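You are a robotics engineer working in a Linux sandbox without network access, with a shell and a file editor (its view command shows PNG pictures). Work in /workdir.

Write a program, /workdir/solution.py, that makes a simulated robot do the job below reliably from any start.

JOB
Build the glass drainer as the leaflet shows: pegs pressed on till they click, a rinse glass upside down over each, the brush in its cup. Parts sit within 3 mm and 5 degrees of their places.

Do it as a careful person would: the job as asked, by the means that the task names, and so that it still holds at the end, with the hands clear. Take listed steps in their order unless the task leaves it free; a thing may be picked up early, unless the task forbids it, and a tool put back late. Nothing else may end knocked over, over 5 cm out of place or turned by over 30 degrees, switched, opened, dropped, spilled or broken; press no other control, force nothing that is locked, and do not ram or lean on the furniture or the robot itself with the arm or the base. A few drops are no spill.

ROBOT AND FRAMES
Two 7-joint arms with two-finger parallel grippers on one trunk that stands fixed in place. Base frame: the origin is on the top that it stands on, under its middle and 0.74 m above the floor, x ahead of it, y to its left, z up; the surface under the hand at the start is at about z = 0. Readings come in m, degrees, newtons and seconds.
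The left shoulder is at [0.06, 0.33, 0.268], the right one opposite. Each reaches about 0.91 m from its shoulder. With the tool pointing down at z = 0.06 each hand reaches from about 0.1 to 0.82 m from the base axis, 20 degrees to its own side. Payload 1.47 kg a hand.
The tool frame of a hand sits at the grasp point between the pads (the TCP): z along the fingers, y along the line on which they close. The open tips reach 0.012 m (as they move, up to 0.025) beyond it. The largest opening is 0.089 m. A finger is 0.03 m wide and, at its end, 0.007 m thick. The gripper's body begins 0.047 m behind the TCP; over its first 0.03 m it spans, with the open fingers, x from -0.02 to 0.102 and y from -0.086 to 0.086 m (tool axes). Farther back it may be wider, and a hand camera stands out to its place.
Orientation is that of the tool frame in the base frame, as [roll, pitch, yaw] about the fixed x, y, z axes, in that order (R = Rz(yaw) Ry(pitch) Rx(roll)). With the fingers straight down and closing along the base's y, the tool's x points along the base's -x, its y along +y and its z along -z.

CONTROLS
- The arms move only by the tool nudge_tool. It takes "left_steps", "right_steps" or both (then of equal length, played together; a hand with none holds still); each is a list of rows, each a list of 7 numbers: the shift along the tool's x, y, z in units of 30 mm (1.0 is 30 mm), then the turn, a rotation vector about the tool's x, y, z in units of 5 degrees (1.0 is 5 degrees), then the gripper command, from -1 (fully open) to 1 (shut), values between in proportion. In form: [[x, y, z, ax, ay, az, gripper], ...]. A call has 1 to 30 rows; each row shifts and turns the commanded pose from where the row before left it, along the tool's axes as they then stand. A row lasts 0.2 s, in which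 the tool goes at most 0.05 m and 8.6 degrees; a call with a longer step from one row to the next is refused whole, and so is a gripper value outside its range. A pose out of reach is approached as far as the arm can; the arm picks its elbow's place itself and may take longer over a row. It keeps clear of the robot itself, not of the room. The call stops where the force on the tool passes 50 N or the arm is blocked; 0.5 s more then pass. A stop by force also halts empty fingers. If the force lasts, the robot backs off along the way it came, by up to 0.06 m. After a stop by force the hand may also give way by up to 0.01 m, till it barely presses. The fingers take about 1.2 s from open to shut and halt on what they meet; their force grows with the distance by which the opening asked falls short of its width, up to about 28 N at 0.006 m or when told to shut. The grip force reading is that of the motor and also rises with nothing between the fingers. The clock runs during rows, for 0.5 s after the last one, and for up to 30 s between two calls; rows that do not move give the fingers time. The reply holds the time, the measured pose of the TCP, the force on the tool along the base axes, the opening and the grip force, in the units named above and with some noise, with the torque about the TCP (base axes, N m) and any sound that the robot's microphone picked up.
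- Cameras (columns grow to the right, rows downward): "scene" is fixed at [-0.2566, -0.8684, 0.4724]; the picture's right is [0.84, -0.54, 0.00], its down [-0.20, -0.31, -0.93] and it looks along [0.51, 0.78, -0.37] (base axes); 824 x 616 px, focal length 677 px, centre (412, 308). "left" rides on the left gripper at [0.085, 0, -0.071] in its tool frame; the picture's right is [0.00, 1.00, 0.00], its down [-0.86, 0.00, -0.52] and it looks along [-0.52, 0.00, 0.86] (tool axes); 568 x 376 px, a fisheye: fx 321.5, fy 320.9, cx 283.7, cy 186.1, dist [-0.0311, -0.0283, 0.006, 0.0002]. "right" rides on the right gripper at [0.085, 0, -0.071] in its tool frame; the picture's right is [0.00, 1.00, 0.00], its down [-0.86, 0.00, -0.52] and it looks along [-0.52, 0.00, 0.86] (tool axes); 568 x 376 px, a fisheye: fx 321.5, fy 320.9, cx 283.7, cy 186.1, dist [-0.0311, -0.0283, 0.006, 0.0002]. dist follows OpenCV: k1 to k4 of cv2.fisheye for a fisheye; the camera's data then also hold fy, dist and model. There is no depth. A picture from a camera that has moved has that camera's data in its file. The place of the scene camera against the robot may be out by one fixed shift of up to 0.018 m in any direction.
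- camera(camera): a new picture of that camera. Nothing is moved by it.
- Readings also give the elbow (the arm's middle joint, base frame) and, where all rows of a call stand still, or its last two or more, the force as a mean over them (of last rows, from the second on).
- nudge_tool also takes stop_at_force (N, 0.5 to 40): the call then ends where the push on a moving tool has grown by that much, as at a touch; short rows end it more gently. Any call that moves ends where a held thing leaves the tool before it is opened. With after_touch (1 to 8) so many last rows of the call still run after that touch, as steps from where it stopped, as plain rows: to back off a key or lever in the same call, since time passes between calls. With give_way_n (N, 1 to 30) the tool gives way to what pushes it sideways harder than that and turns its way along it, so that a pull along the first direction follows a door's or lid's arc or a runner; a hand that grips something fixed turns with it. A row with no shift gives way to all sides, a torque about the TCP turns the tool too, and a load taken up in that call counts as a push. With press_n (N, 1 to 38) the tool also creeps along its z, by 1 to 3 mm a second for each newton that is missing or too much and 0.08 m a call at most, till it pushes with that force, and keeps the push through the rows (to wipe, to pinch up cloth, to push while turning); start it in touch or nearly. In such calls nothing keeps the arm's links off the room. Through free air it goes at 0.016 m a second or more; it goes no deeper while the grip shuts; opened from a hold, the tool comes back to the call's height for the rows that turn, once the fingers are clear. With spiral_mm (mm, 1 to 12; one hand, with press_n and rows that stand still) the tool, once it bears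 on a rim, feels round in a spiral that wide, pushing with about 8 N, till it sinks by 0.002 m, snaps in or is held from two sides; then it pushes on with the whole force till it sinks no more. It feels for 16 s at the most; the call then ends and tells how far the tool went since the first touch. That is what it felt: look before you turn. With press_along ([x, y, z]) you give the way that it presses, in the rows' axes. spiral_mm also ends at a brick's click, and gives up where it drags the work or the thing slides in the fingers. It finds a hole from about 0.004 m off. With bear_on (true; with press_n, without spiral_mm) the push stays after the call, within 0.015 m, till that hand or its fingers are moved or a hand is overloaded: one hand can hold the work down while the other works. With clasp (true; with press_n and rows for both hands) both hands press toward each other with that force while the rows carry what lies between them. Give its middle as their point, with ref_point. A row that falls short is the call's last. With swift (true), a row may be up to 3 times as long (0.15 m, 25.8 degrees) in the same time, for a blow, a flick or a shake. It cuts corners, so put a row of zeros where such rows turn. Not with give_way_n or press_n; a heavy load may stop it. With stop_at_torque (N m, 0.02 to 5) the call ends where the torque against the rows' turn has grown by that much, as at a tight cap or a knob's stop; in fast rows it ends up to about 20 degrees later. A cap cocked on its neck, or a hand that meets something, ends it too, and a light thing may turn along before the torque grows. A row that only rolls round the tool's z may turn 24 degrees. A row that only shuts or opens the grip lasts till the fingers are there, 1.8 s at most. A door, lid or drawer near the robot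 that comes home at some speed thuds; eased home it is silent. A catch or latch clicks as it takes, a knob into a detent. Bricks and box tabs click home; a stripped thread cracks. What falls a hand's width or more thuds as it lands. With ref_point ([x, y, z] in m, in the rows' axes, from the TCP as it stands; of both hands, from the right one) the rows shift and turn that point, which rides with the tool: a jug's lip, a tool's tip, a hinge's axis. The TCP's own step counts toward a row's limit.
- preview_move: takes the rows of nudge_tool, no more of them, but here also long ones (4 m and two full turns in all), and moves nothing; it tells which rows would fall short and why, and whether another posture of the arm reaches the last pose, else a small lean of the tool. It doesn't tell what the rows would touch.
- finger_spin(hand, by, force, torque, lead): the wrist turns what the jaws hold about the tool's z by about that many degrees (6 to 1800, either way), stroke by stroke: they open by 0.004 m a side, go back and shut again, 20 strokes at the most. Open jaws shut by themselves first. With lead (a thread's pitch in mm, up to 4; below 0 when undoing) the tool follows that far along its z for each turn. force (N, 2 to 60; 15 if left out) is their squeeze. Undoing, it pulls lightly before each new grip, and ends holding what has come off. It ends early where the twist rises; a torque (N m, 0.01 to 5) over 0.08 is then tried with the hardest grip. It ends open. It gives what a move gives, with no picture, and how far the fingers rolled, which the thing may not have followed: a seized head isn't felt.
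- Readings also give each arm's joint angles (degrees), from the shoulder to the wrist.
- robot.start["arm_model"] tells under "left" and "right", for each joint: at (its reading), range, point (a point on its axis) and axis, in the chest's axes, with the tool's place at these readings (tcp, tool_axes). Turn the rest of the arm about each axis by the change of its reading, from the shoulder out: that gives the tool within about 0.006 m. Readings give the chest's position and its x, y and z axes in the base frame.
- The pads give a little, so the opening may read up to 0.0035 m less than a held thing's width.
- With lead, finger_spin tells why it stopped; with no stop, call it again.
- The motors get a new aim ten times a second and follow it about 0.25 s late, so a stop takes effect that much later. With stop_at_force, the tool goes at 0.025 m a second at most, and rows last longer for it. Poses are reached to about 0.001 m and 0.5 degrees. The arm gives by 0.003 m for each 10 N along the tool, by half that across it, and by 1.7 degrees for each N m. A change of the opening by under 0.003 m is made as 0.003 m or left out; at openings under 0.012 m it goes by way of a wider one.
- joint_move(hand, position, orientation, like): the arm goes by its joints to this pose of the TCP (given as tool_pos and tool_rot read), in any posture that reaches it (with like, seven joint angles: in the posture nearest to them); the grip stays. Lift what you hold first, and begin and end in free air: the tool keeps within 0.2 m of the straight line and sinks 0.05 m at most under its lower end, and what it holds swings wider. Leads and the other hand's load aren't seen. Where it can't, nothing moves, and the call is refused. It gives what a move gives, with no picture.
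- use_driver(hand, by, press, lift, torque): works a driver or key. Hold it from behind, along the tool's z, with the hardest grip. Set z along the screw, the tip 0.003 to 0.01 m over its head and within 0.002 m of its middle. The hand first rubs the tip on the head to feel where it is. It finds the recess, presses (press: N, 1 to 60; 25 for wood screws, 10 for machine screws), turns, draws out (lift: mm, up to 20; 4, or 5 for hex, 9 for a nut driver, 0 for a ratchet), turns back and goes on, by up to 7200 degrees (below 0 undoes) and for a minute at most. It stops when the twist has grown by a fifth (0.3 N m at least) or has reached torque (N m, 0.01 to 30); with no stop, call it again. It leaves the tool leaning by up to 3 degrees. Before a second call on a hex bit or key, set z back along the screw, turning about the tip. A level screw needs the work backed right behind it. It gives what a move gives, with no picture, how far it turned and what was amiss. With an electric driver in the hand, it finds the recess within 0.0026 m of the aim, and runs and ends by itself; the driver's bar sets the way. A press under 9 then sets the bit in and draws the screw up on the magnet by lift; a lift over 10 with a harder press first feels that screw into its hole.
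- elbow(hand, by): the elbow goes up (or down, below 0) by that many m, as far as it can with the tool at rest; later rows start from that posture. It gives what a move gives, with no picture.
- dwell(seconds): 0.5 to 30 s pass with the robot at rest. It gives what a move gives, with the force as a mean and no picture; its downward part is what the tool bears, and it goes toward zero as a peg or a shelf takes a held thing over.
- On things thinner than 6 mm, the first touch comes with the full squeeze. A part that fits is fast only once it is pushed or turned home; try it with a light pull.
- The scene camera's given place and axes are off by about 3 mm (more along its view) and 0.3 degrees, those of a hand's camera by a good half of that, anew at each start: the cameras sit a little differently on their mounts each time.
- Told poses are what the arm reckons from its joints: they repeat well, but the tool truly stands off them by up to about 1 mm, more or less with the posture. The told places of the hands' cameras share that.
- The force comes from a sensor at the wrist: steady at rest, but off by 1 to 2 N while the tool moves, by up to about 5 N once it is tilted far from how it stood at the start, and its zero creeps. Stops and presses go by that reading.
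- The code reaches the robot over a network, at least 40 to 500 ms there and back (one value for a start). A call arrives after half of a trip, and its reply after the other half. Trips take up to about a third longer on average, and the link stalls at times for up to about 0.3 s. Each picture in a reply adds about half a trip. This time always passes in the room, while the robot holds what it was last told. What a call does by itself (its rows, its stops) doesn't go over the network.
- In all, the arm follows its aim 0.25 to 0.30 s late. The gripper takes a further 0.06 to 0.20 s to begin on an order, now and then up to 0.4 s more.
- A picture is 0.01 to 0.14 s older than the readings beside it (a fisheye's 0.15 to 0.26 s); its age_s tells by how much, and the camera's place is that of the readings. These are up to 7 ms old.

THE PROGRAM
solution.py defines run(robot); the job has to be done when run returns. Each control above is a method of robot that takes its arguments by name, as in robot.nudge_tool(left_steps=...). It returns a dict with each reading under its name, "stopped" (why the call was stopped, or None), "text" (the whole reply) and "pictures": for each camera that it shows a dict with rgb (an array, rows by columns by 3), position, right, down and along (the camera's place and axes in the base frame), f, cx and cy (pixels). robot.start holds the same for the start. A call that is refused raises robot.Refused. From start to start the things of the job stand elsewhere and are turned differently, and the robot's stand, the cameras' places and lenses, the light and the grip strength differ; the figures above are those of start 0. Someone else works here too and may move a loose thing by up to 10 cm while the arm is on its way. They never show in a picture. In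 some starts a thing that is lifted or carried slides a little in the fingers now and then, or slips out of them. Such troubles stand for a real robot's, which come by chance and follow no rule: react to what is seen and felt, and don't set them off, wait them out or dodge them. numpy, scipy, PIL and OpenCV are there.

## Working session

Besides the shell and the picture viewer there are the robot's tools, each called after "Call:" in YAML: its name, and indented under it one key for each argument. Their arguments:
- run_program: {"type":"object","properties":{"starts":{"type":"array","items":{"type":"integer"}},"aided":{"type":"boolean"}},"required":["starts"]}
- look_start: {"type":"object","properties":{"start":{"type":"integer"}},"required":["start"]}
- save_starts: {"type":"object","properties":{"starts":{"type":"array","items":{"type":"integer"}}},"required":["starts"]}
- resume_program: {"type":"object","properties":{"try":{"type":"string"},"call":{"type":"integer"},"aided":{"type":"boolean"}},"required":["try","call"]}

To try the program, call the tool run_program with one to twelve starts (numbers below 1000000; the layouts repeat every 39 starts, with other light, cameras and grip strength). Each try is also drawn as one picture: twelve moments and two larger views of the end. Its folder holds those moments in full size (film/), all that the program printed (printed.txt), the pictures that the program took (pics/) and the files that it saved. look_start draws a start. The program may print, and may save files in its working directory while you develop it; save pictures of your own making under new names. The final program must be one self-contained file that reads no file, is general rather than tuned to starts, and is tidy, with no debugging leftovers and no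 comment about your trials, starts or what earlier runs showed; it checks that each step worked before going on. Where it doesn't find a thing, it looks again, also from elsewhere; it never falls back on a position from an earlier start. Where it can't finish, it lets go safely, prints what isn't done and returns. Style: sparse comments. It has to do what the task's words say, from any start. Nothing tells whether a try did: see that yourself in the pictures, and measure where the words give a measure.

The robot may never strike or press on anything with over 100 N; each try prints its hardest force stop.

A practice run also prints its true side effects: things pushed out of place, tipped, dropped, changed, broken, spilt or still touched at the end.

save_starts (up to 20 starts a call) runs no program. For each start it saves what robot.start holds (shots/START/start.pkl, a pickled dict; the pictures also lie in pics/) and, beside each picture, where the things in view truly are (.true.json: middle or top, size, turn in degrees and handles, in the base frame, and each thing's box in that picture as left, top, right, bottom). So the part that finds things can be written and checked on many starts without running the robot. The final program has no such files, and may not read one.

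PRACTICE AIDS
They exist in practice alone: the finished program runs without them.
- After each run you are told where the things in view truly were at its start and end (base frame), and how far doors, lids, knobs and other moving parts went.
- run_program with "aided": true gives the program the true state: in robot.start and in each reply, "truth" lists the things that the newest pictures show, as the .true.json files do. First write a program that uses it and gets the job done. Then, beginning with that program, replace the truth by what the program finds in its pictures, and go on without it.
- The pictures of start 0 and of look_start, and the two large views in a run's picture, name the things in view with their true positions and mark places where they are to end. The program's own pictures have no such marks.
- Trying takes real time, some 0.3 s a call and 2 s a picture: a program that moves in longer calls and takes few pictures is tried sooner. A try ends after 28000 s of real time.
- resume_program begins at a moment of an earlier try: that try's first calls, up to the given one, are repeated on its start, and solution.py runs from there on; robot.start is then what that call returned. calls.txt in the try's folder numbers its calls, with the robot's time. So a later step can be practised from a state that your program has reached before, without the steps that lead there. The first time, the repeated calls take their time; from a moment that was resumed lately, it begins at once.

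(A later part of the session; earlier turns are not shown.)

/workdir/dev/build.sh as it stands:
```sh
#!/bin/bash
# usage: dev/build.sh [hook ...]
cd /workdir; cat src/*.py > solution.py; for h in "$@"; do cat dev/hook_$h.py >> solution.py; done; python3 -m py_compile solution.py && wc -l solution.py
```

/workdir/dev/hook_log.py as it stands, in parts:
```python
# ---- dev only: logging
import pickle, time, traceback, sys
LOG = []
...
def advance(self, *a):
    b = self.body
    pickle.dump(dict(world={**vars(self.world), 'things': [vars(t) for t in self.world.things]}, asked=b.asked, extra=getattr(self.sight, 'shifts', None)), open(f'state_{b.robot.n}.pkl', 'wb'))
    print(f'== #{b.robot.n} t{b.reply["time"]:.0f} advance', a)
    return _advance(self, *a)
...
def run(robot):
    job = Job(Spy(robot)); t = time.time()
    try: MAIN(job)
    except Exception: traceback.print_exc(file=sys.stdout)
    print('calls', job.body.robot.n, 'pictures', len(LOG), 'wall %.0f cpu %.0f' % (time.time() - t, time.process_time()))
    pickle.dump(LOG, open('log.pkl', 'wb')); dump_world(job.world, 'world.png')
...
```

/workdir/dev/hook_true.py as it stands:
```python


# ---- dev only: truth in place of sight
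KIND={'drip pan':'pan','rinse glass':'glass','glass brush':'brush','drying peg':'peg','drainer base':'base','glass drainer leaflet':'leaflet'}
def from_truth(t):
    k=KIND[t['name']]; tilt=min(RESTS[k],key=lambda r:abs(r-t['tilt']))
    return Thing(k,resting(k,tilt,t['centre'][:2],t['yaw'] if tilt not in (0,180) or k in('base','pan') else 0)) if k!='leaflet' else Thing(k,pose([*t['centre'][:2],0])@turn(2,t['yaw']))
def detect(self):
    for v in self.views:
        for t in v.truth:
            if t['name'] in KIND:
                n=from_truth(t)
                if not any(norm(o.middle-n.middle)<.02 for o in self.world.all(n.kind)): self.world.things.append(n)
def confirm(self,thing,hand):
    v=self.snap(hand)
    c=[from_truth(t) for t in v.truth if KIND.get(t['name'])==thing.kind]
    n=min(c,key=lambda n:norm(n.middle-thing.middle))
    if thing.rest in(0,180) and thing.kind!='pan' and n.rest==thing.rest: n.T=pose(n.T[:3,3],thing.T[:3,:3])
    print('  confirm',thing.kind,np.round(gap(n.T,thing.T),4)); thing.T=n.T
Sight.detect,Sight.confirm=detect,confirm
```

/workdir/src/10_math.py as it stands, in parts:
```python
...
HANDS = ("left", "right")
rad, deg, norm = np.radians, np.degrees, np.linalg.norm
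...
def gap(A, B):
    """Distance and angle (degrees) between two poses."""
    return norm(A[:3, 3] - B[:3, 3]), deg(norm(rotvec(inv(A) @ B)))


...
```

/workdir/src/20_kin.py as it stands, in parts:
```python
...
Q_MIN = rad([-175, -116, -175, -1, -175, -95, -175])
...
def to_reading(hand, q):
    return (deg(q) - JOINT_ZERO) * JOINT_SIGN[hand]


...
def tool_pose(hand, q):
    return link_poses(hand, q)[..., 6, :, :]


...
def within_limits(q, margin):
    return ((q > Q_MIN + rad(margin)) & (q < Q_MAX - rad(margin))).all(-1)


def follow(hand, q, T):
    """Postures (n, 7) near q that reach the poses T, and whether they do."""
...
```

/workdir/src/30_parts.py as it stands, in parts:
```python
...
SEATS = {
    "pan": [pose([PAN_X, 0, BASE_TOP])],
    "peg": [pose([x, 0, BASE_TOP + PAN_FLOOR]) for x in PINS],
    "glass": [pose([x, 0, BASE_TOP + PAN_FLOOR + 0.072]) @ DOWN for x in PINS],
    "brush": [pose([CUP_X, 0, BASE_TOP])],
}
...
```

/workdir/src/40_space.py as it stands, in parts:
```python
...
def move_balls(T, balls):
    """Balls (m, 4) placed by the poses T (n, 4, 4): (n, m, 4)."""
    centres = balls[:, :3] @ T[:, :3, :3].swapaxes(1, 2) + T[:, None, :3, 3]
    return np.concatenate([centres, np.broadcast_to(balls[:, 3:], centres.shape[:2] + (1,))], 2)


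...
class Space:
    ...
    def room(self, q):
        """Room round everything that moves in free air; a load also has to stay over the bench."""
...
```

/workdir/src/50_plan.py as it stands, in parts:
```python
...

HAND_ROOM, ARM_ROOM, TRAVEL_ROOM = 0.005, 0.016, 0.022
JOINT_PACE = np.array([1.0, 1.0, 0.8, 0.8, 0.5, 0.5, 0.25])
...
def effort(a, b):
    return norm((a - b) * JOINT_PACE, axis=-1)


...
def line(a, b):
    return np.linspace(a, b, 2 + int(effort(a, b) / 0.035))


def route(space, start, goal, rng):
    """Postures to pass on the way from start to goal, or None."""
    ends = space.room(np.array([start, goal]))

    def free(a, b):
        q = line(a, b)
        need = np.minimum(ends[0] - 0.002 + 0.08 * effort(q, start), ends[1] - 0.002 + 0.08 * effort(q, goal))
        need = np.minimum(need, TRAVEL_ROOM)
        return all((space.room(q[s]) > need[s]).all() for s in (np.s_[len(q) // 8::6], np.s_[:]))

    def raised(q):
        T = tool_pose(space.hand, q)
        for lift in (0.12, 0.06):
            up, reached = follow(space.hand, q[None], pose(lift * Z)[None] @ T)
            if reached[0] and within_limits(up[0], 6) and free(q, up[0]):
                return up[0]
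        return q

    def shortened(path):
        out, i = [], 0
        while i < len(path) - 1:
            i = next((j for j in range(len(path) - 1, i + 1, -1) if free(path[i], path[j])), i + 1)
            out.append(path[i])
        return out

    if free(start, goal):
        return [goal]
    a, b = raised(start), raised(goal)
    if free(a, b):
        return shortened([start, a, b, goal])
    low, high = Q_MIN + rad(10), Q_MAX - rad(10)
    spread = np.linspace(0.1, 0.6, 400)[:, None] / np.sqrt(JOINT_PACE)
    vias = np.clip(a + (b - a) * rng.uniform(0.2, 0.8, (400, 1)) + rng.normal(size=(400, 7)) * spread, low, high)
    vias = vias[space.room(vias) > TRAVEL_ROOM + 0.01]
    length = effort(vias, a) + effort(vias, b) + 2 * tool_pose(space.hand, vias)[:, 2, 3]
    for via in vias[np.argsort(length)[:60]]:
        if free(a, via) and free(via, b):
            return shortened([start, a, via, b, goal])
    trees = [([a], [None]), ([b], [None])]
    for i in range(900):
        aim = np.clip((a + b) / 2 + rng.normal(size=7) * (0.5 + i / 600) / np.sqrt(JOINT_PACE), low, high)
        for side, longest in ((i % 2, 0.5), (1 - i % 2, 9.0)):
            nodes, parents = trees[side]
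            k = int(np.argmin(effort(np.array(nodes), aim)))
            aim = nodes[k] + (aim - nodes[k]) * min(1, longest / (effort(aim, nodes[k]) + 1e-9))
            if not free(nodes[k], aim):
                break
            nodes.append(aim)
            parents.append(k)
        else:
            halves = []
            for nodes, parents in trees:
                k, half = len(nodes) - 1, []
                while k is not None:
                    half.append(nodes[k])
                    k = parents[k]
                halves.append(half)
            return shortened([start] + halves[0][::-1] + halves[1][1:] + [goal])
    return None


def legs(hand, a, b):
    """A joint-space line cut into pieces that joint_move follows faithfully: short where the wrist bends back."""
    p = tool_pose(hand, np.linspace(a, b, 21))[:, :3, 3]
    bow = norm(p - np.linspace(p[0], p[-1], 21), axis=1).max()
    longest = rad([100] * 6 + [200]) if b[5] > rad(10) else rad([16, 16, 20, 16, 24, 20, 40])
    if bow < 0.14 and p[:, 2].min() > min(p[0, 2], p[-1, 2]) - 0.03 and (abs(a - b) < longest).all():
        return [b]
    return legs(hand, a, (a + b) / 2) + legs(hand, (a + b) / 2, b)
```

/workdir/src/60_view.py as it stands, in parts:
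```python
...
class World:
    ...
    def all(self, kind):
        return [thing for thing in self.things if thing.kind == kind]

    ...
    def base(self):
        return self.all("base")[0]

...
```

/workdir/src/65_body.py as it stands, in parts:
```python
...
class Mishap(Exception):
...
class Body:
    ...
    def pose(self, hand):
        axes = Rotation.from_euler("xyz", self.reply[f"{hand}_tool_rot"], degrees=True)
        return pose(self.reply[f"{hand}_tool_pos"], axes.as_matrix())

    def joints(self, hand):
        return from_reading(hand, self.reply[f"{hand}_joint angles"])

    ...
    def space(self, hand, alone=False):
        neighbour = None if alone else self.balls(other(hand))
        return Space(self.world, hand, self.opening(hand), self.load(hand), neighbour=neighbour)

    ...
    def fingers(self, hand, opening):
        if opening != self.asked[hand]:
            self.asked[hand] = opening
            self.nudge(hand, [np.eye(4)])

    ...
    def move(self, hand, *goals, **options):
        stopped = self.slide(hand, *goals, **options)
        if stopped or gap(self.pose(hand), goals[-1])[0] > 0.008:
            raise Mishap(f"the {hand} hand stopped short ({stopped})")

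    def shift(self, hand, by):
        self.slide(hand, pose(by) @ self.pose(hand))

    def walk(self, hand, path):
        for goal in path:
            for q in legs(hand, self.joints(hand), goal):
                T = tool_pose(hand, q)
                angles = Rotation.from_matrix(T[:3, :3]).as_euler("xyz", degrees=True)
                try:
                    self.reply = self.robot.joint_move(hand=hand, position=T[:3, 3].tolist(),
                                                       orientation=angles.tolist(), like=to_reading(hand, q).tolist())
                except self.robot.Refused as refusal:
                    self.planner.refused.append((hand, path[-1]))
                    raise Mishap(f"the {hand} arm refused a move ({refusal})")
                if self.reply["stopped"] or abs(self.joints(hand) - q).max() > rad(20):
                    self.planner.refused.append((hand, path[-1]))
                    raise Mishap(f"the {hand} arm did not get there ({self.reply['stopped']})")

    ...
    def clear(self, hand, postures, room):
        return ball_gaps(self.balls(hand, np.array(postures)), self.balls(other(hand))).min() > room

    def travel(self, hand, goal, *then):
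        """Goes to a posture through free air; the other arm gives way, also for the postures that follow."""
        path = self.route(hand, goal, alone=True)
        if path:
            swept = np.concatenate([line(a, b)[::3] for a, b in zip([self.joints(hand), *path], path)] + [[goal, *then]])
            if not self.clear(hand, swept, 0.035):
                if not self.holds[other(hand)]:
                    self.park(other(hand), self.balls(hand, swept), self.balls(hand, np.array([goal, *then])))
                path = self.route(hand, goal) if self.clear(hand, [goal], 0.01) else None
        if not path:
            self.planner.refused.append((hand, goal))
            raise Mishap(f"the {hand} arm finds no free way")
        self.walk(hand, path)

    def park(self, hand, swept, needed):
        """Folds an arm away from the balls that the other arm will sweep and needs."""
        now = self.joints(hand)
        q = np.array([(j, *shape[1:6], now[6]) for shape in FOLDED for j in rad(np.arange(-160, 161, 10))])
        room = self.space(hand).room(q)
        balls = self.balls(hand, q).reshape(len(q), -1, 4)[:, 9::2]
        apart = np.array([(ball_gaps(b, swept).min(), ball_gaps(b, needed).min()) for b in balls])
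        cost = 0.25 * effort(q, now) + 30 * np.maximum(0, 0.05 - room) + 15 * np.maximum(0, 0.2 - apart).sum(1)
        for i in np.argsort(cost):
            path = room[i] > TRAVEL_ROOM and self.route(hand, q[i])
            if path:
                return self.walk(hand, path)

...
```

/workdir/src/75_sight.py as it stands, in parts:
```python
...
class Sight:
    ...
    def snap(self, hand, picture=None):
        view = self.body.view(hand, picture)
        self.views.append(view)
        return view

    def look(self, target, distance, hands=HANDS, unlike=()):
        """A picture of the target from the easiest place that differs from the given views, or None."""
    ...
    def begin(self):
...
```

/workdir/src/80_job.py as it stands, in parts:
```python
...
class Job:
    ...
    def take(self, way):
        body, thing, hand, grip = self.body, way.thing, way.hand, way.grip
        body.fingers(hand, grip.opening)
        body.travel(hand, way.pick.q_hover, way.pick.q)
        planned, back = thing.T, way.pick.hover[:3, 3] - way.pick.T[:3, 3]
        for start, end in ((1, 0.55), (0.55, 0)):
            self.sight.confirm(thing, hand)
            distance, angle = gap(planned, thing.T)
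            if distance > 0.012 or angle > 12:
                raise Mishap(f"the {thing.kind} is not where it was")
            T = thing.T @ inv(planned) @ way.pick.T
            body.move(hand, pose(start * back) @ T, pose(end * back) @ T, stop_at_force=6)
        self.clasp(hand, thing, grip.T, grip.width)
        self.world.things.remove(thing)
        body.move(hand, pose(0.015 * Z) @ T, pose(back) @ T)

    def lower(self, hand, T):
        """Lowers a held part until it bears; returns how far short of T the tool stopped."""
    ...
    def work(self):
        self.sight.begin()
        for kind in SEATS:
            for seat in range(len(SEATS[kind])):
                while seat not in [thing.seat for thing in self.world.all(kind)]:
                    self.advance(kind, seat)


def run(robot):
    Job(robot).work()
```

View /workdir/runs/011_start2/film.png

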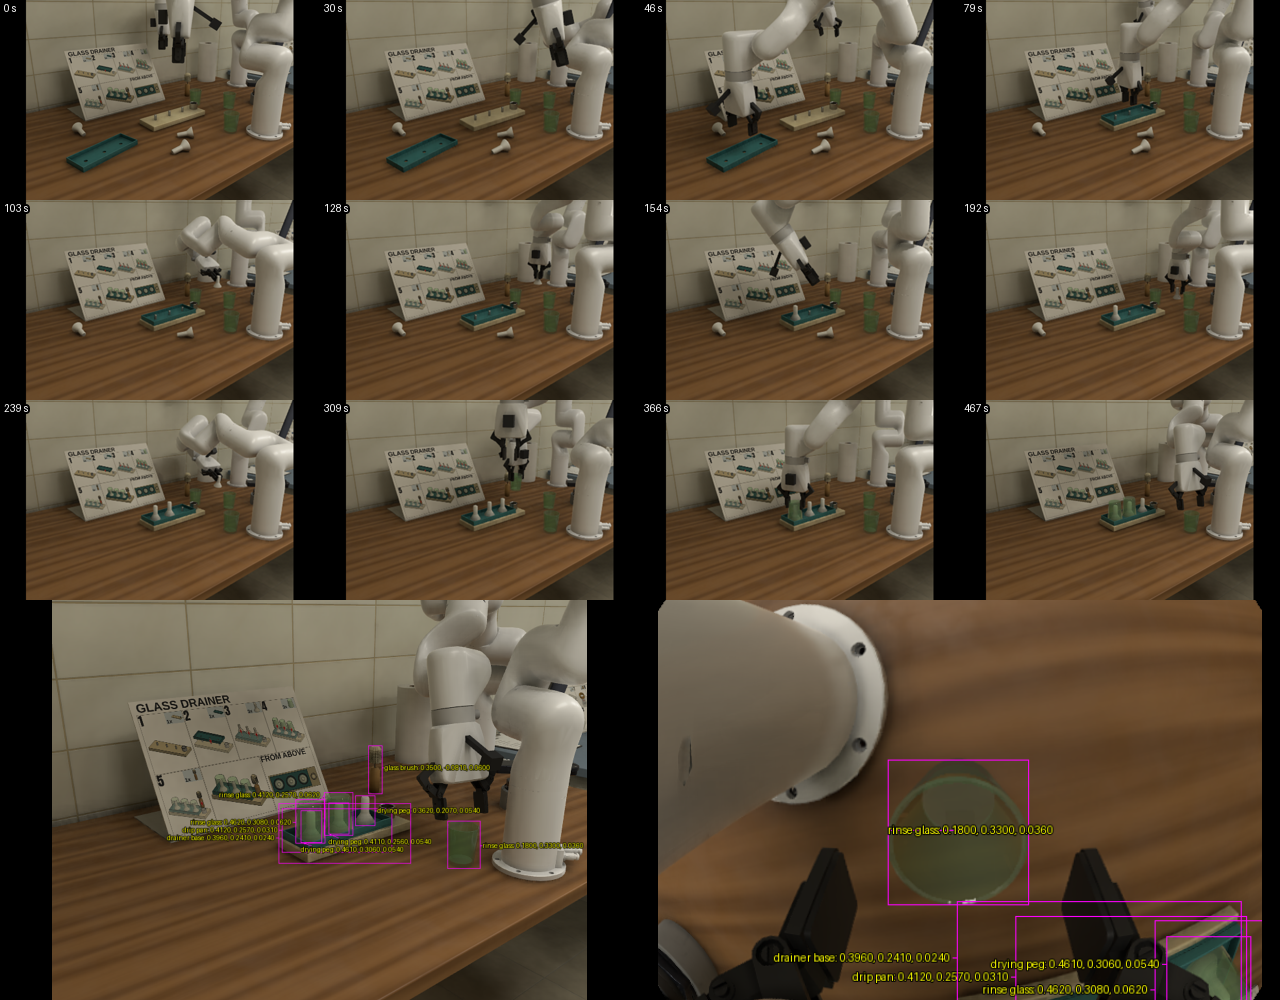

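```bash
cd /workdir; python3 - <<'E'
s=open('src/50_plan.py').read()
a=s.index('def route('); b=s.index('    low, high = Q_MIN')
s=s[:a]+'''def route(space, start, goal, rng):
    """Postures to pass on the way from start to goal, above the parts on the bench where it can; or None."""
    def height(q):
        balls = move_balls(tool_pose(space.hand, q), np.concatenate([space.fingers, space.load]))
        return (balls[..., 2] - balls[..., 3]).min(1)

    def free(a, b, floor=0.0):
        q = line(a, b)
        need = np.minimum(ends[0] - 0.002 + 0.08 * effort(q, start), ends[1] - 0.002 + 0.08 * effort(q, goal))
        need = np.minimum(need, TRAVEL_ROOM)
        parts = (np.s_[len(q) // 8::6], np.s_[:])
        return height(q).min() > floor and all((space.room(q[s]) > need[s]).all() for s in parts)

    def raised(q):
        missing = TRAVEL_HEIGHT - height(q[None])[0]
        for lift in (missing + 0.03, missing, missing / 2) if missing > 0.01 else ():
            up, reached = follow(space.hand, q[None], pose(lift * Z)[None] @ tool_pose(space.hand, q))
            if reached[0] and within_limits(up[0], 6) and free(q, up[0]):
                return up[0]
        return q

    def shortened(path, floor):
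        out, i = [] if a is start else [a], 0
        while i < len(path) - 1:
            i = next((j for j in range(len(path) - 1, i + 1, -1) if free(path[i], path[j], floor)), i + 1)
            out.append(path[i])
        return out if b is goal else out + [goal]

    ends = space.room(np.array([start, goal]))
    if gap(*tool_pose(space.hand, np.array([start, goal])))[0] < 0.1 and free(start, goal):
        return [goal]
    a, b = raised(start), raised(goal)
    floor = min(TRAVEL_HEIGHT, *height(np.array([a, b]))) - 0.015
    if free(a, b, floor):
        return shortened([a, b], floor)
'''+s[b:]
s=s.replace('''        if free(a, via) and free(via, b):
            return shortened([start, a, via, b, goal])''','''        if free(a, via, floor) and free(via, b, floor):
            return shortened([a, via, b], floor)''')
s=s.replace("if not free(nodes[k], aim):","if not free(nodes[k], aim, floor / 2):")
s=s.replace("return shortened([start] + halves[0][::-1] + halves[1][1:] + [goal])","return shortened(halves[0][::-1] + halves[1][1:], floor / 2)")
s=s.replace("HAND_ROOM, ARM_ROOM, TRAVEL_ROOM = 0.005, 0.016, 0.022","HAND_ROOM, ARM_ROOM, TRAVEL_ROOM, TRAVEL_HEIGHT = 0.005, 0.016, 0.026, 0.135")
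a=s.index('def legs(')
s=s[:a]+'''def legs(a, b):
    """A joint-space line cut into pieces short enough for joint_move to keep the posture."""
    longest = rad([40, 35, 45, 35, 45, 40, 90] if min(a[5], b[5]) > rad(10) else [16, 16, 20, 16, 24, 20, 40])
    count = max(1, int(np.ceil((abs(b - a) / longest).max())))
    return np.linspace(a, b, count + 1)[1:]
'''
open('src/50_plan.py','w').write(s)

s=open('src/65_body.py').read()
a=s.index('    def walk('); b=s.index('    def route(')
s=s[:a]+'''    def swing_to(self, hand, q, splits=2):
        T = tool_pose(hand, q)
        angles = Rotation.from_matrix(T[:3, :3]).as_euler("xyz", degrees=True)
        try:
            self.reply = self.robot.joint_move(hand=hand, position=T[:3, 3].tolist(),
                                               orientation=angles.tolist(), like=to_reading(hand, q).tolist())
        except self.robot.Refused:
            return splits > 0 and all(self.swing_to(hand, p, splits - 1) for p in ((self.joints(hand) + q) / 2, q))
        return not self.reply["stopped"] and abs(self.joints(hand) - q).max() < rad(20)

    def walk(self, hand, path):
        for goal in path:
            if not all(self.swing_to(hand, q) for q in legs(self.joints(hand), goal)):
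                self.planner.refused.append((hand, path[-1]))
                raise Mishap(f"the {hand} arm did not get where it was sent")

'''+s[b:]
s=s.replace("+ 15 * np.maximum(0, 0.2 - apart).sum(1)","\n        cost += (4 * np.maximum(0, 0.2 - apart) + 100 * np.maximum(0, 0.055 - apart)) @ (0.5, 1)")
s=s.replace("0.05 - room) \n","0.05 - room)\n")
s=s.replace("reshape(len(q), -1, 4)[:, 9::2]","reshape(len(q), -1, 4)[:, 3:-22]")
s=s.replace("if not self.clear(hand, swept, 0.035):","if not self.clear(hand, swept, 0.04):")
open('src/65_body.py','w').write(s)

s=open('src/80_job.py').read()
s=s.replace('''        body.move(hand, pose(0.015 * Z) @ T, pose(back) @ T)
''','''        body.move(hand, pose(0.015 * Z) @ T, pose(back) @ T)
        self.sight.snap(hand)
''')
s=s.replace('''        self.sight.begin()
''','''        self.sight.begin()
        for hand in HANDS:
            self.sight.look(self.world.base.middle, 0.24, [hand])
        failures = 0
''')
s=s.replace('''                    self.advance(kind, seat)
''','''                    try:
                        self.advance(kind, seat)
                    except Mishap as mishap:
                        print("MISHAP", mishap)
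                        failures += 1
                        if failures > 5 or any(self.body.holds.values()):
                            return
                        for hand in HANDS:
                            if self.body.pose(hand)[2, 3] < 0.1:
                                self.body.fingers(hand, 0.08)
                                self.body.shift(hand, 0.05 * Z)
''')
s=s.replace("for seat in range(len(SEATS[kind])):","for seat in range(len(SEATS[kind]))[::-1]:")
open('src/80_job.py','w').write(s)
s=open('dev/hook_true.py').read()
s=s.replace("    print('  confirm',thing.kind,np.round(gap(n.T,thing.T),4)); thing.T=n.T","    if gap(n.T,thing.T)[0]>.003: print('  confirm',thing.kind,np.round(gap(n.T,thing.T),4))\n    thing.T=n.T")
open('dev/hook_true.py','w').write(s)
s=open('dev/hook_log.py').read()
s=s.replace("    print('calls'","    print('SEATED', sum(t.seat is not None for t in job.world.things), 'calls'")
s=s.replace("import pickle, time, traceback, sys","import pickle, time, traceback, sys, builtins\nOUT = open('dev.txt', 'w')\ndef print(*a, **k):\n    builtins.print(*a, file=OUT, flush=True)\n    if str(a[0]).startswith(('SEATED', 'MISHAP', 'Not done', 'CRASH')): builtins.print(*a)")
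s=s.replace("except Exception: traceback.print_exc(file=sys.stdout)","except Exception: print('CRASH', traceback.format_exc()[-900:])")
open('dev/hook_log.py','w').write(s)
E
dev/build.sh log true
```

```text
1363 solution.py
```

Call:
run_program:
  starts: [0,29,16,20,21,7]
  aided: true

```text
start 0: the program ran to its end; ended at 740 s after 470 calls; force stops 0; side effects: none; picture: runs/014_start0/film.png
truly, at the start (base frame, m): drip pan middle [0.108, 0.174, 0.009], turned 4.0 degrees; rinse glass middle [0.414, -0.245, 0.036], turned 41.0 degrees; rinse glass middle [0.346, -0.406, 0.036], turned 0.0 degrees; rinse glass middle [0.2, -0.418, 0.036], turned 141.0 degrees; glass brush middle [0.306, -0.473, 0.06], turned -98.0 degrees; drying peg middle [0.144, -0.118, 0.014], turned 128.0 degrees; drying peg middle [0.383, -0.137, 0.014], turned 91.0 degrees; drying peg middle [0.145, 0.052, 0.014], turned 164.0 degrees; glass drainer leaflet middle [0.593, -0.293, 0.133], turned -89.0 degrees; drainer base middle [0.26, -0.2, 0.024], turned -90.0 degrees
truly, at the end (base frame, m): drip pan middle [0.26, -0.177, 0.031], turned -90.0 degrees; rinse glass middle [0.26, -0.249, 0.062], turned 18.0 degrees; rinse glass middle [0.26, -0.177, 0.062], turned 29.0 degrees; rinse glass middle [0.26, -0.108, 0.062], turned 100.0 degrees; glass brush middle [0.26, -0.313, 0.082], turned -83.0 degrees; drying peg middle [0.26, -0.108, 0.054], turned 105.0 degrees; drying peg middle [0.26, -0.248, 0.054], turned -60.0 degrees; drying peg middle [0.26, -0.178, 0.054], turned -59.0 degrees; drainer base middle [0.26, -0.2, 0.024], turned -90.0 degrees; glass drainer leaflet middle [0.593, -0.293, 0.133], turned -89.0 degrees
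MISHAP the peg is not where it was
SEATED 8 calls 466 pictures 78 wall 1183 cpu 98

start 29: the program ran to its end; ended at 315 s after 167 calls; force stops 0; side effects: none; picture: runs/014_start29/film.png
truly, at the start (base frame, m): drip pan middle [0.055, -0.143, 0.009], turned -155.0 degrees; rinse glass middle [0.759, -0.306, 0.036], turned 100.0 degrees; rinse glass middle [0.387, -0.461, 0.036], turned -93.0 degrees; rinse glass middle [0.471, -0.537, 0.036], turned 140.0 degrees; glass brush middle [0.539, -0.396, 0.06], turned -61.0 degrees; drying peg middle [0.444, -0.113, 0.014], turned 36.0 degrees; drying peg middle [0.293, -0.337, 0.014], turned -80.0 degrees; drying peg middle [0.282, -0.009, 0.014], turned 63.0 degrees; glass drainer leaflet middle [0.588, -0.005, 0.133], turned -54.0 degrees; drainer base middle [0.396, -0.241, 0.024], turned -45.0 degrees
truly, at the end (base frame, m): drip pan middle [0.377, -0.22, 0.031], turned 137.0 degrees; rinse glass middle [0.759, -0.306, 0.036], turned 100.0 degrees; rinse glass middle [0.387, -0.461, 0.036], turned -93.0 degrees; rinse glass middle [0.471, -0.537, 0.036], turned 140.0 degrees; glass brush middle [0.539, -0.396, 0.06], turned -61.0 degrees; drying peg middle [0.444, -0.113, 0.014], turned 36.0 degrees; drying peg middle [0.327, -0.433, 0.014], turned -37.0 degrees; drying peg middle [0.427, -0.27, 0.054], turned 120.0 degrees; drainer base middle [0.393, -0.236, 0.024], turned -44.0 degrees
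MISHAP the right arm did not get where it was sent
MISHAP the peg is not where it was
MISHAP the right hand stopped short (stopped in row 4 (right hand): the held thing left the tool; the commanded pose is now the measured one)
SEATED 2 calls 164 pictures 29 wall 476 cpu 45

start 16: the program ran to its end; ended at 428 s after 281 calls; force stops 0; side effects: none; picture: runs/014_start16/film.png
truly, at the start (base frame, m): drip pan middle [0.305, 0.486, 0.009], turned 54.0 degrees; rinse glass middle [0.213, 0.287, 0.036], turned 4.0 degrees; rinse glass middle [0.105, -0.158, 0.036], turned 173.0 degrees; rinse glass middle [0.266, 0.003, 0.036], turned 134.0 degrees; glass brush middle [0.037, 0.138, 0.06], turned -90.0 degrees; drying peg middle [0.531, 0.391, 0.014], turned -4.0 degrees; drying peg middle [0.348, 0.109, 0.014], turned -60.0 degrees; drying peg middle [0.156, 0.198, 0.014], turned -75.0 degrees; glass drainer leaflet middle [0.533, 0.034, 0.133], turned -128.0 degrees; drainer base middle [0.255, 0.17, 0.024], turned -135.0 degrees
truly, at the end (base frame, m): drip pan middle [0.271, 0.186, 0.031], turned 44.0 degrees; rinse glass middle [0.213, 0.287, 0.036], turned 4.0 degrees; rinse glass middle [0.105, -0.158, 0.036], turned 173.0 degrees; rinse glass middle [0.266, 0.003, 0.036], turned 134.0 degrees; glass brush middle [0.037, 0.138, 0.06], turned -90.0 degrees; drying peg middle [0.221, 0.136, 0.054], turned -104.0 degrees; drying peg middle [0.27, 0.185, 0.054], turned -104.0 degrees; drying peg middle [0.156, 0.198, 0.014], turned -75.0 degrees; drainer base middle [0.255, 0.17, 0.024], turned -135.0 degrees; glass drainer leaflet middle [0.533, 0.034, 0.133], turned -128.0 degrees
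MISHAP no peg can be brought to its place
MISHAP no peg can be brought to its place
MISHAP no peg can be brought to its place
MISHAP no peg can be brought to its place
MISHAP no peg can be brought to its place
MISHAP no peg can be brought to its place
SEATED 3 calls 280 pictures 40 wall 685 cpu 53

start 20: the program ran to its end; ended at 453 s after 273 calls; force stops 0; side effects: dr glass0 is still touched; picture: runs/014_start20/film.png
truly, at the start (base frame, m): drip pan middle [0.468, 0.532, 0.009], turned 23.0 degrees; rinse glass middle [0.516, 0.066, 0.036], turned -138.0 degrees; rinse glass middle [0.236, 0.23, 0.036], turned -130.0 degrees; rinse glass middle [0.217, -0.049, 0.036], turned -48.0 degrees; glass brush middle [0.045, 0.193, 0.06], turned -40.0 degrees; drying peg middle [0.689, 0.362, 0.014], turned -67.0 degrees; drying peg middle [0.319, 0.292, 0.014], turned -7.0 degrees; drying peg middle [0.583, 0.268, 0.014], turned -28.0 degrees; drainer base middle [0.396, 0.17, 0.024], turned -135.0 degrees; glass drainer leaflet middle [0.562, -0.117, 0.133], turned -132.0 degrees
truly, at the end (base frame, m): drip pan middle [0.413, 0.186, 0.031], turned 45.0 degrees; rinse glass middle [0.516, 0.067, 0.11], turned -138.0 degrees; rinse glass middle [0.236, 0.23, 0.036], turned -130.0 degrees; rinse glass middle [0.217, -0.049, 0.036], turned -48.0 degrees; glass brush middle [0.045, 0.193, 0.06], turned -40.0 degrees; drying peg middle [0.411, 0.185, 0.054], turned 31.0 degrees; drying peg middle [0.461, 0.235, 0.054], turned 46.0 degrees; drying peg middle [0.362, 0.136, 0.054], turned 30.0 degrees; glass drainer leaflet middle [0.562, -0.117, 0.133], turned -132.0 degrees; drainer base middle [0.396, 0.17, 0.024], turned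 -135.0 degrees
MISHAP the peg is not where it was
MISHAP the hands find no place to meet
SEATED 4 calls 273 pictures 45 wall 715 cpu 48

start 21: the program ran to its end; ended at 539 s after 295 calls; force stops 0; side effects: dr glass0 is still touched; picture: runs/014_start21/film.png
truly, at the start (base frame, m): drip pan middle [0.441, 0.607, 0.009], turned 164.0 degrees; rinse glass middle [0.151, -0.125, 0.036], turned 160.0 degrees; rinse glass middle [0.244, 0.348, 0.036], turned 30.0 degrees; rinse glass middle [0.176, 0.101, 0.036], turned 114.0 degrees; glass brush middle [0.275, 0.051, 0.06], turned 95.0 degrees; drying peg middle [0.606, 0.632, 0.014], turned 143.0 degrees; drying peg middle [0.356, 0.428, 0.014], turned -31.0 degrees; drying peg middle [0.278, 0.257, 0.014], turned 149.0 degrees; drainer base middle [0.396, 0.241, 0.024], turned -135.0 degrees; glass drainer leaflet middle [0.608, 0.027, 0.133], turned -138.0 degrees
truly, at the end (base frame, m): drip pan middle [0.412, 0.256, 0.031], turned 45.0 degrees; rinse glass middle [0.151, -0.125, 0.111], turned 160.0 degrees; rinse glass middle [0.244, 0.348, 0.036], turned 30.0 degrees; rinse glass middle [0.176, 0.101, 0.036], turned 114.0 degrees; glass brush middle [0.275, 0.051, 0.06], turned 95.0 degrees; drying peg middle [0.362, 0.207, 0.054], turned -60.0 degrees; drying peg middle [0.411, 0.256, 0.054], turned 165.0 degrees; drying peg middle [0.461, 0.306, 0.054], turned 61.0 degrees; kitchen roll middle [0.241, -0.424, 0.115], turned -135.0 degrees
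MISHAP the peg is not where it was
MISHAP the peg is not where it was
MISHAP the hands find no place to meet
SEATED 4 calls 295 pictures 50 wall 819 cpu 65

start 7: the program ran to its end; ended at 328 s after 223 calls; force stops 0; side effects: dr peg0 is still touched; picture: runs/014_start7/film.png
truly, at the start (base frame, m): drip pan middle [0.315, 0.507, 0.009], turned 157.0 degrees; rinse glass middle [0.033, -0.204, 0.036], turned 111.0 degrees; rinse glass middle [0.082, -0.092, 0.036], turned 178.0 degrees; glass brush middle [0.119, 0.158, 0.06], turned -170.0 degrees; drying peg middle [0.366, 0.149, 0.014], turned -122.0 degrees; drying peg middle [0.531, 0.379, 0.014], turned 20.0 degrees; drying peg middle [0.15, 0.248, 0.014], turned 77.0 degrees; glass drainer leaflet middle [0.481, 0.064, 0.133], turned -134.0 degrees; drainer base middle [0.255, 0.17, 0.024], turned -135.0 degrees
truly, at the end (base frame, m): drip pan middle [0.271, 0.185, 0.031], turned 45.0 degrees; rinse glass middle [0.033, -0.204, 0.036], turned 111.0 degrees; rinse glass middle [0.082, -0.092, 0.036], turned 178.0 degrees; glass brush middle [0.119, 0.158, 0.06], turned -170.0 degrees; drying peg middle [-0.297, -0.083, 0.102], turned -45.0 degrees; drying peg middle [0.221, 0.136, 0.054], turned 165.0 degrees; drying peg middle [0.15, 0.248, 0.014], turned 77.0 degrees; glass drainer leaflet middle [0.481, 0.064, 0.133], turned -134.0 degrees; drainer base middle [0.255, 0.17, 0.024], turned -135.0 degrees
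MISHAP the peg is not where it was
MISHAP the right arm finds no free way
SEATED 2 calls 220 pictures 36 wall 528 cpu 32
```

```bash
cd /workdir; cut -c1-260 runs/014_start29/dev.txt; for s in 0 7 16 20 21; do echo ---$s; grep -B2 -E "MISHAP|POSTURE|REFUSED" runs/014_start$s/dev.txt | cut -c1-300 | head -16; done
```

```text
== #53 t78 advance ('pan', 0)
  way left [ 0.055 -0.143  0.008] tilt 0  cost 0.8
#56 POSTURE OFF 0.014 [[88.0, -52.0, 14.0, 60.0, -15.0, 106.0, 41.0], [84.0, -53.0, 15.0, 60.0, -14.0, 106.0, 38.0]]
#57 POSTURE OFF 0.013 [[114.0, -38.0, 29.0, 83.0, -18.0, 106.0, 6.0], [110.0, -40.0, 30.0, 82.0, -16.0, 106.0, 4.0]]
#79 t121 nudge l lower<seat {'stop_at_force': 4} p[0.3803, -0.2254, 0.0434] F[0.0, -0.2, -0.2] w0.084 stopped in row 7 (left hand): touch
== #84 t143 advance ('peg', 2)
  way right [ 0.282 -0.009  0.014] tilt 15 stop cost 2.9
#88 REFUSED it found no way there; nothing moved {'hand': 'right', 'position': [-0.153, -0.096, 0.767], 'orientation': [151.804, -56.172, 157.761], 'like': [147.87, -36.58, -1.032, 83.601, -20.184, 75.014, -1.421]} [[19.6, -19.8, 0.3, 84.9, 0.3, 109.8, 20.0], 
#89 REFUSED it found no way there; nothing moved {'hand': 'right', 'position': [-0.153, -0.096, 0.767], 'orientation': [151.804, -56.172, 157.761], 'like': [147.87, -36.58, -1.032, 83.601, -20.184, 75.014, -1.421]} [[19.6, -20.1, 0.3, 85.3, 0.3, 109.7, 20.0], 
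#90 POSTURE OFF 0.013 [[145.0, -32.0, 1.0, 96.0, -14.0, 84.0, 8.0], [140.0, -32.0, 3.0, 96.0, -10.0, 83.0, 5.0]]
#90 REFUSED it found no way there; nothing moved {'hand': 'right', 'position': [-0.153, -0.096, 0.767], 'orientation': [151.804, -56.172, 157.761], 'like': [147.87, -36.58, -1.032, 83.601, -20.184, 75.014, -1.421]} [[19.6, -20.1, 0.3, 85.3, 0.3, 109.7, 20.0], 
MISHAP the right arm did not get where it was sent
== #90 t168 advance ('peg', 2)
  way right [ 0.282 -0.009  0.014] tilt 15 stop cost 2.9
#109 t213 nudge r lower<set_down {'stop_at_force': 3} p[0.2787, 0.0256, 0.0536] F[-0.4, 5.4, 1.5] w0.0167 stopped in row 7 (right hand): touch
== #111 t216 advance ('peg', 2)
  way left [0.282 0.012 0.028] tilt 0  cost 0.9
  confirm peg [0.0191 0.    ]
MISHAP the peg is not where it was
== #121 t234 advance ('peg', 2)
  way left [0.277 0.03  0.028] tilt 0  cost 0.9
#139 t261 nudge l lower<seat {'stop_at_force': 4} p[0.4296, -0.2747, 0.0943] F[-0.1, 0.3, 0.6] w0.0167 stopped in row 7 (left hand): touch
#140 t271 nudge l seat {'press_n': 30, 'spiral_mm': 4} p[0.4273, -0.2694, 0.0755] F[0.1, -0.6, 1.4] w0.0167 the left tool went since the first touch: [-0.0024, 0.0053, -0.0188] heard: snap stopped in row 3 (left hand): it sank and bears again, or is held from 
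== #144 t275 advance ('peg', 1)
  way right [ 0.293 -0.337  0.014] tilt 25 stop cost 2.8
#150 POSTURE OFF 0.013 [[107.0, -33.0, 13.0, 66.0, 15.0, 133.0, 104.0], [102.0, -34.0, 16.0, 66.0, 16.0, 134.0, 101.0]]
#164 t315 nudge r take  p[0.3003, -0.3753, 0.1035] F[0.4, -1.6, 0.1] w0.0 stopped in row 4 (right hand): the held thing left the tool
MISHAP the right hand stopped short (stopped in row 4 (right hand): the held thing left the tool; the commanded pose is now the measured one)
SEATED 2 calls 164 pictures 29 wall 476 cpu 45
---0
  way left [0.392 0.018 0.028] tilt 0  cost 0.9
  confirm peg [0.0128 0.    ]
MISHAP the peg is not where it was
--
== #293 t485 advance ('glass', 2)
  way right [ 0.414 -0.245  0.036] tilt 0 second cost 0.0
#316 REFUSED it found no way there; nothing moved {'hand': 'left', 'position': [0.266, 0.187, 0.251], 'orientation': [9.564, 50.964, -84.246], 'like': [13.982, 34.498, -31.706, 150.946, 61.789, 143.795, -19.393]} [[10.1, 26.7, -23.6, 132.4, 55.7, 127.7, -20.7], [50.0, -29.8, 12.7, 149.4, 69.0, 23.2,
--
== #343 t564 advance ('glass', 1)
  way right [ 0.346 -0.406  0.036] tilt 0 second cost 0.2
#369 REFUSED it found no way there; nothing moved {'hand': 'left', 'position': [0.263, 0.152, 0.257], 'orientation': [-40.697, 30.641, 157.509], 'like': [3.414, 38.154, -0.143, 127.864, 50.347, 140.684, 61.877]} [[16.8, 16.8, -13.9, 117.4, 30.6, 121.6, 33.3], [72.7, -30.4, 11.7, 144.4, -48.2, 39.8, 
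#370 REFUSED it found no way there; nothing moved {'hand': 'left', 'position': [0.263, 0.152, 0.257], 'orientation': [-40.697, 30.641, 157.509], 'like': [3.414, 38.154, -0.143, 127.864, 50.347, 140.684, 61.877]} [[10.1, 27.5, -7.1, 122.6, 40.4, 131.1, 47.5], [72.7, -30.4, 11.7, 144.4, -48.2, 39.8, 3
--
== #395 t641 advance ('glass', 0)
  way left [ 0.2   -0.418  0.036] tilt 15 second cost 1.1
#410 REFUSED it found no way there; nothing moved {'hand': 'left', 'position': [0.239, -0.295, 0.171], 'orientation': [149.705, 20.812, -40.091], 'like': [54.853, 43.845, 11.807, 69.549, 28.801, 74.575, 19.762]} [[69.0, 60.2, 19.1, 37.5, -6.7, 72.5, -41.3], [21.3, -19.9, -0.8, 84.9, -0.5, 110.1, 33.
---7
#58 REFUSED it found no way there; nothing moved {'hand': 'right', 'position': [0.148, -0.407, 0.299], 'orientation': [180.0, 16.85, 30.0], 'like': [-28.572, -67.9, 7.216, 150.293, -7.612, 106.751, -58.0]} [[4.5, 20.2, 5.3, 77.8, 8.3, 66.2, -102.2], [-17.5, -46.2, 34.3, 140.5, -15.4, 119.6, -39.9]]
#59 REFUSED it found no way there; nothing moved {'hand': 'right', 'position': [0.148, -0.407, 0.299], 'orientation': [180.0, 16.85, 30.0], 'like': [-28.572, -67.9, 7.216, 150.293, -7.612, 106.751, -58.0]} [[4.5, 20.2, 5.3, 77.8, 8.3, 66.2, -102.2], [-23.5, -57.2, 20.8, 145.4, -11.4, 113.1, -49.2]]
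#59 REFUSED it found no way there; nothing moved {'hand': 'right', 'position': [0.15, -0.399, 0.307], 'orientation': [178.796, 26.697, 30.07], 'like': [-26.036, -62.55, 14.008, 147.846, -9.506, 109.925, -53.6]} [[4.5, 20.2, 5.3, 77.8, 8.3, 66.2, -102.2], [-23.5, -57.2, 20.8, 145.4, -11.4, 113.1, -49
#60 POSTURE OFF 0.014 [[-12.0, -45.0, 23.0, 61.0, 8.0, 131.0, -94.0], [-8.0, -44.0, 22.0, 61.0, 8.0, 131.0, -91.0]]
--
== #168 t251 advance ('peg', 1)
  way left [0.366 0.149 0.014] tilt 15 stop cost 4.6
#189 POSTURE OFF 0.013 [[115.0, -32.0, -8.0, 85.0, 29.0, 111.0, 112.0], [110.0, -32.0, -5.0, 85.0, 31.0, 112.0, 110.0]]
--
  way right [-0.306 -0.074  0.028] tilt 0  cost 0.9
  confirm peg [0.0122 0.    ]
MISHAP the peg is not where it was
== #209 t315 advance ('peg', 1)
  way right [-0.297 -0.082  0.028] tilt 0  cost 0.9
MISHAP the right arm finds no free way
---16
== #133 t191 advance ('peg', 2)
  way right [-0.32  -0.08   0.028] tilt 0  cost 0.9
#161 REFUSED it found no way there; nothing moved {'hand': 'right', 'position': [0.016, 0.134, 0.688], 'orientation': [-129.059, -39.462, 33.744], 'like': [87.363, -26.511, 4.578, 96.796, 7.121, 48.912, 37.986]} [[-28.8, -40.1, -1.0, 140.1, -0.4, 80.0, -117.3], [98.7, -33.2, 9.8, 77.4, 1.3, 31.0, 55
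--
== #201 t308 advance ('peg', 1)
  way left [-0.24  -0.16   0.014] tilt 25 stop cost 3.3
#230 POSTURE OFF 0.013 [[-154.0, -28.0, 12.0, 121.0, 48.0, 131.0, 88.0], [-146.0, -28.0, 11.0, 120.0, 44.0, 129.0, 90.0]]
--
  way right [-0.323 -0.077  0.028] tilt 0  cost 0.9
  confirm peg [0.0049 0.    ]
#266 POSTURE OFF 0.012 [[150.0, -21.0, 6.0, 101.0, -28.0, 131.0, 55.0], [142.0, -22.0, 10.0, 100.0, -26.0, 130.0, 52.0]]
#267 POSTURE OFF 0.013 [[151.0, -23.0, 8.0, 97.0, -47.0, 152.0, 49.0], [143.0, -24.0, 12.0, 96.0, -46.0, 149.0, 46.0]]
#268 POSTURE OFF 0.014 [[120.0, -31.0, -0.0, 91.0, -17.0, 120.0, 58.0], [114.0, -31.0, 2.0, 90.0, -15.0, 119.0, 55.0]]
#269 POSTURE OFF 0.012 [[97.0, -38.0, -13.0, 85.0, 12.0, 91.0, 70.0], [92.0, -38.0, -11.0, 85.0, 14.0, 92.0, 68.0]]
--
#276 t425 nudge r seat {'press_n': 30, 'spiral_mm': 4} p[0.2699, 0.1849, 0.0765] F[-0.1, 0.4, 1.2] w0.0166 the right tool went since the first touch: [-0.0007, -0.0007, -0.0125] heard: snap stopped in row 3 (right hand): it sank and bears again, or is held from two sides
---20
#17 POSTURE OFF 0.012 [[-40.0, -54.0, -3.0, 42.0, -2.0, 95.0, -102.0], [-37.0, -54.0, -4.0, 42.0, -3.0, 96.0, -100.0]]
--
== #98 t157 advance ('peg', 2)
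  way right [-0.125 -0.139  0.028] tilt 0  cost 1.4
#107 POSTURE OFF 0.017 [[134.0, -40.0, 0.0, 22.0, 0.0, 62.0, 134.0], [129.0, -41.0, 4.0, 22.0, 3.0, 63.0, 131.0]]
#108 POSTURE OFF 0.012 [[134.0, -34.0, 0.0, 15.0, 0.0, 49.0, 134.0], [130.0, -34.0, 4.0, 15.0, 3.0, 49.0, 131.0]]
  confirm peg [0.0058 0.    ]
#121 POSTURE OFF 0.013 [[128.0, -44.0, 4.0, 27.0, 3.0, 71.0, 130.0], [125.0, -44.0, 7.0, 27.0, 5.0, 71.0, 128.0]]
#122 POSTURE OFF 0.022 [[130.0, -44.0, -21.0, 43.0, 5.0, 99.0, 101.0], [124.0, -43.0, -17.0, 44.0, 7.0, 99.0, 98.0]]
#123 POSTURE OFF 0.016 [[135.0, -45.0, -48.0, 60.0, 5.0, 126.0, 74.0], [132.0, -42.0, -47.0, 60.0, 6.0, 127.0, 71.0]]
--
== #164 t274 advance ('peg', 1)
  way right [-0.125 -0.139  0.028] tilt 0  cost 1.4
#171 POSTURE OFF 0.016 [[134.0, -40.0, 0.0, 22.0, 0.0, 62.0, 134.0], [129.0, -40.0, 4.0, 22.0, 3.0, 62.0, 131.0]]
#172 POSTURE OFF 0.012 [[134.0, -34.0, 0.0, 15.0, 0.0, 49.0, 134.0], [130.0, -34.0, 4.0, 15.0, 3.0, 49.0, 132.0]]
  confirm peg [0.0058 0.    ]
---21
  way left [ 0.328 -0.158  0.028] tilt 0  cost 0.9
  confirm peg [0.0128 0.    ]
MISHAP the peg is not where it was
--
  way left [ 0.328 -0.158  0.028] tilt 0  cost 0.9
  confirm peg [0.0131 0.    ]
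MISHAP the peg is not where it was
--
== #282 t502 advance ('glass', 2)
  way left [ 0.151 -0.125  0.036] tilt 0 second cost 0.0
MISHAP the hands find no place to meet
```

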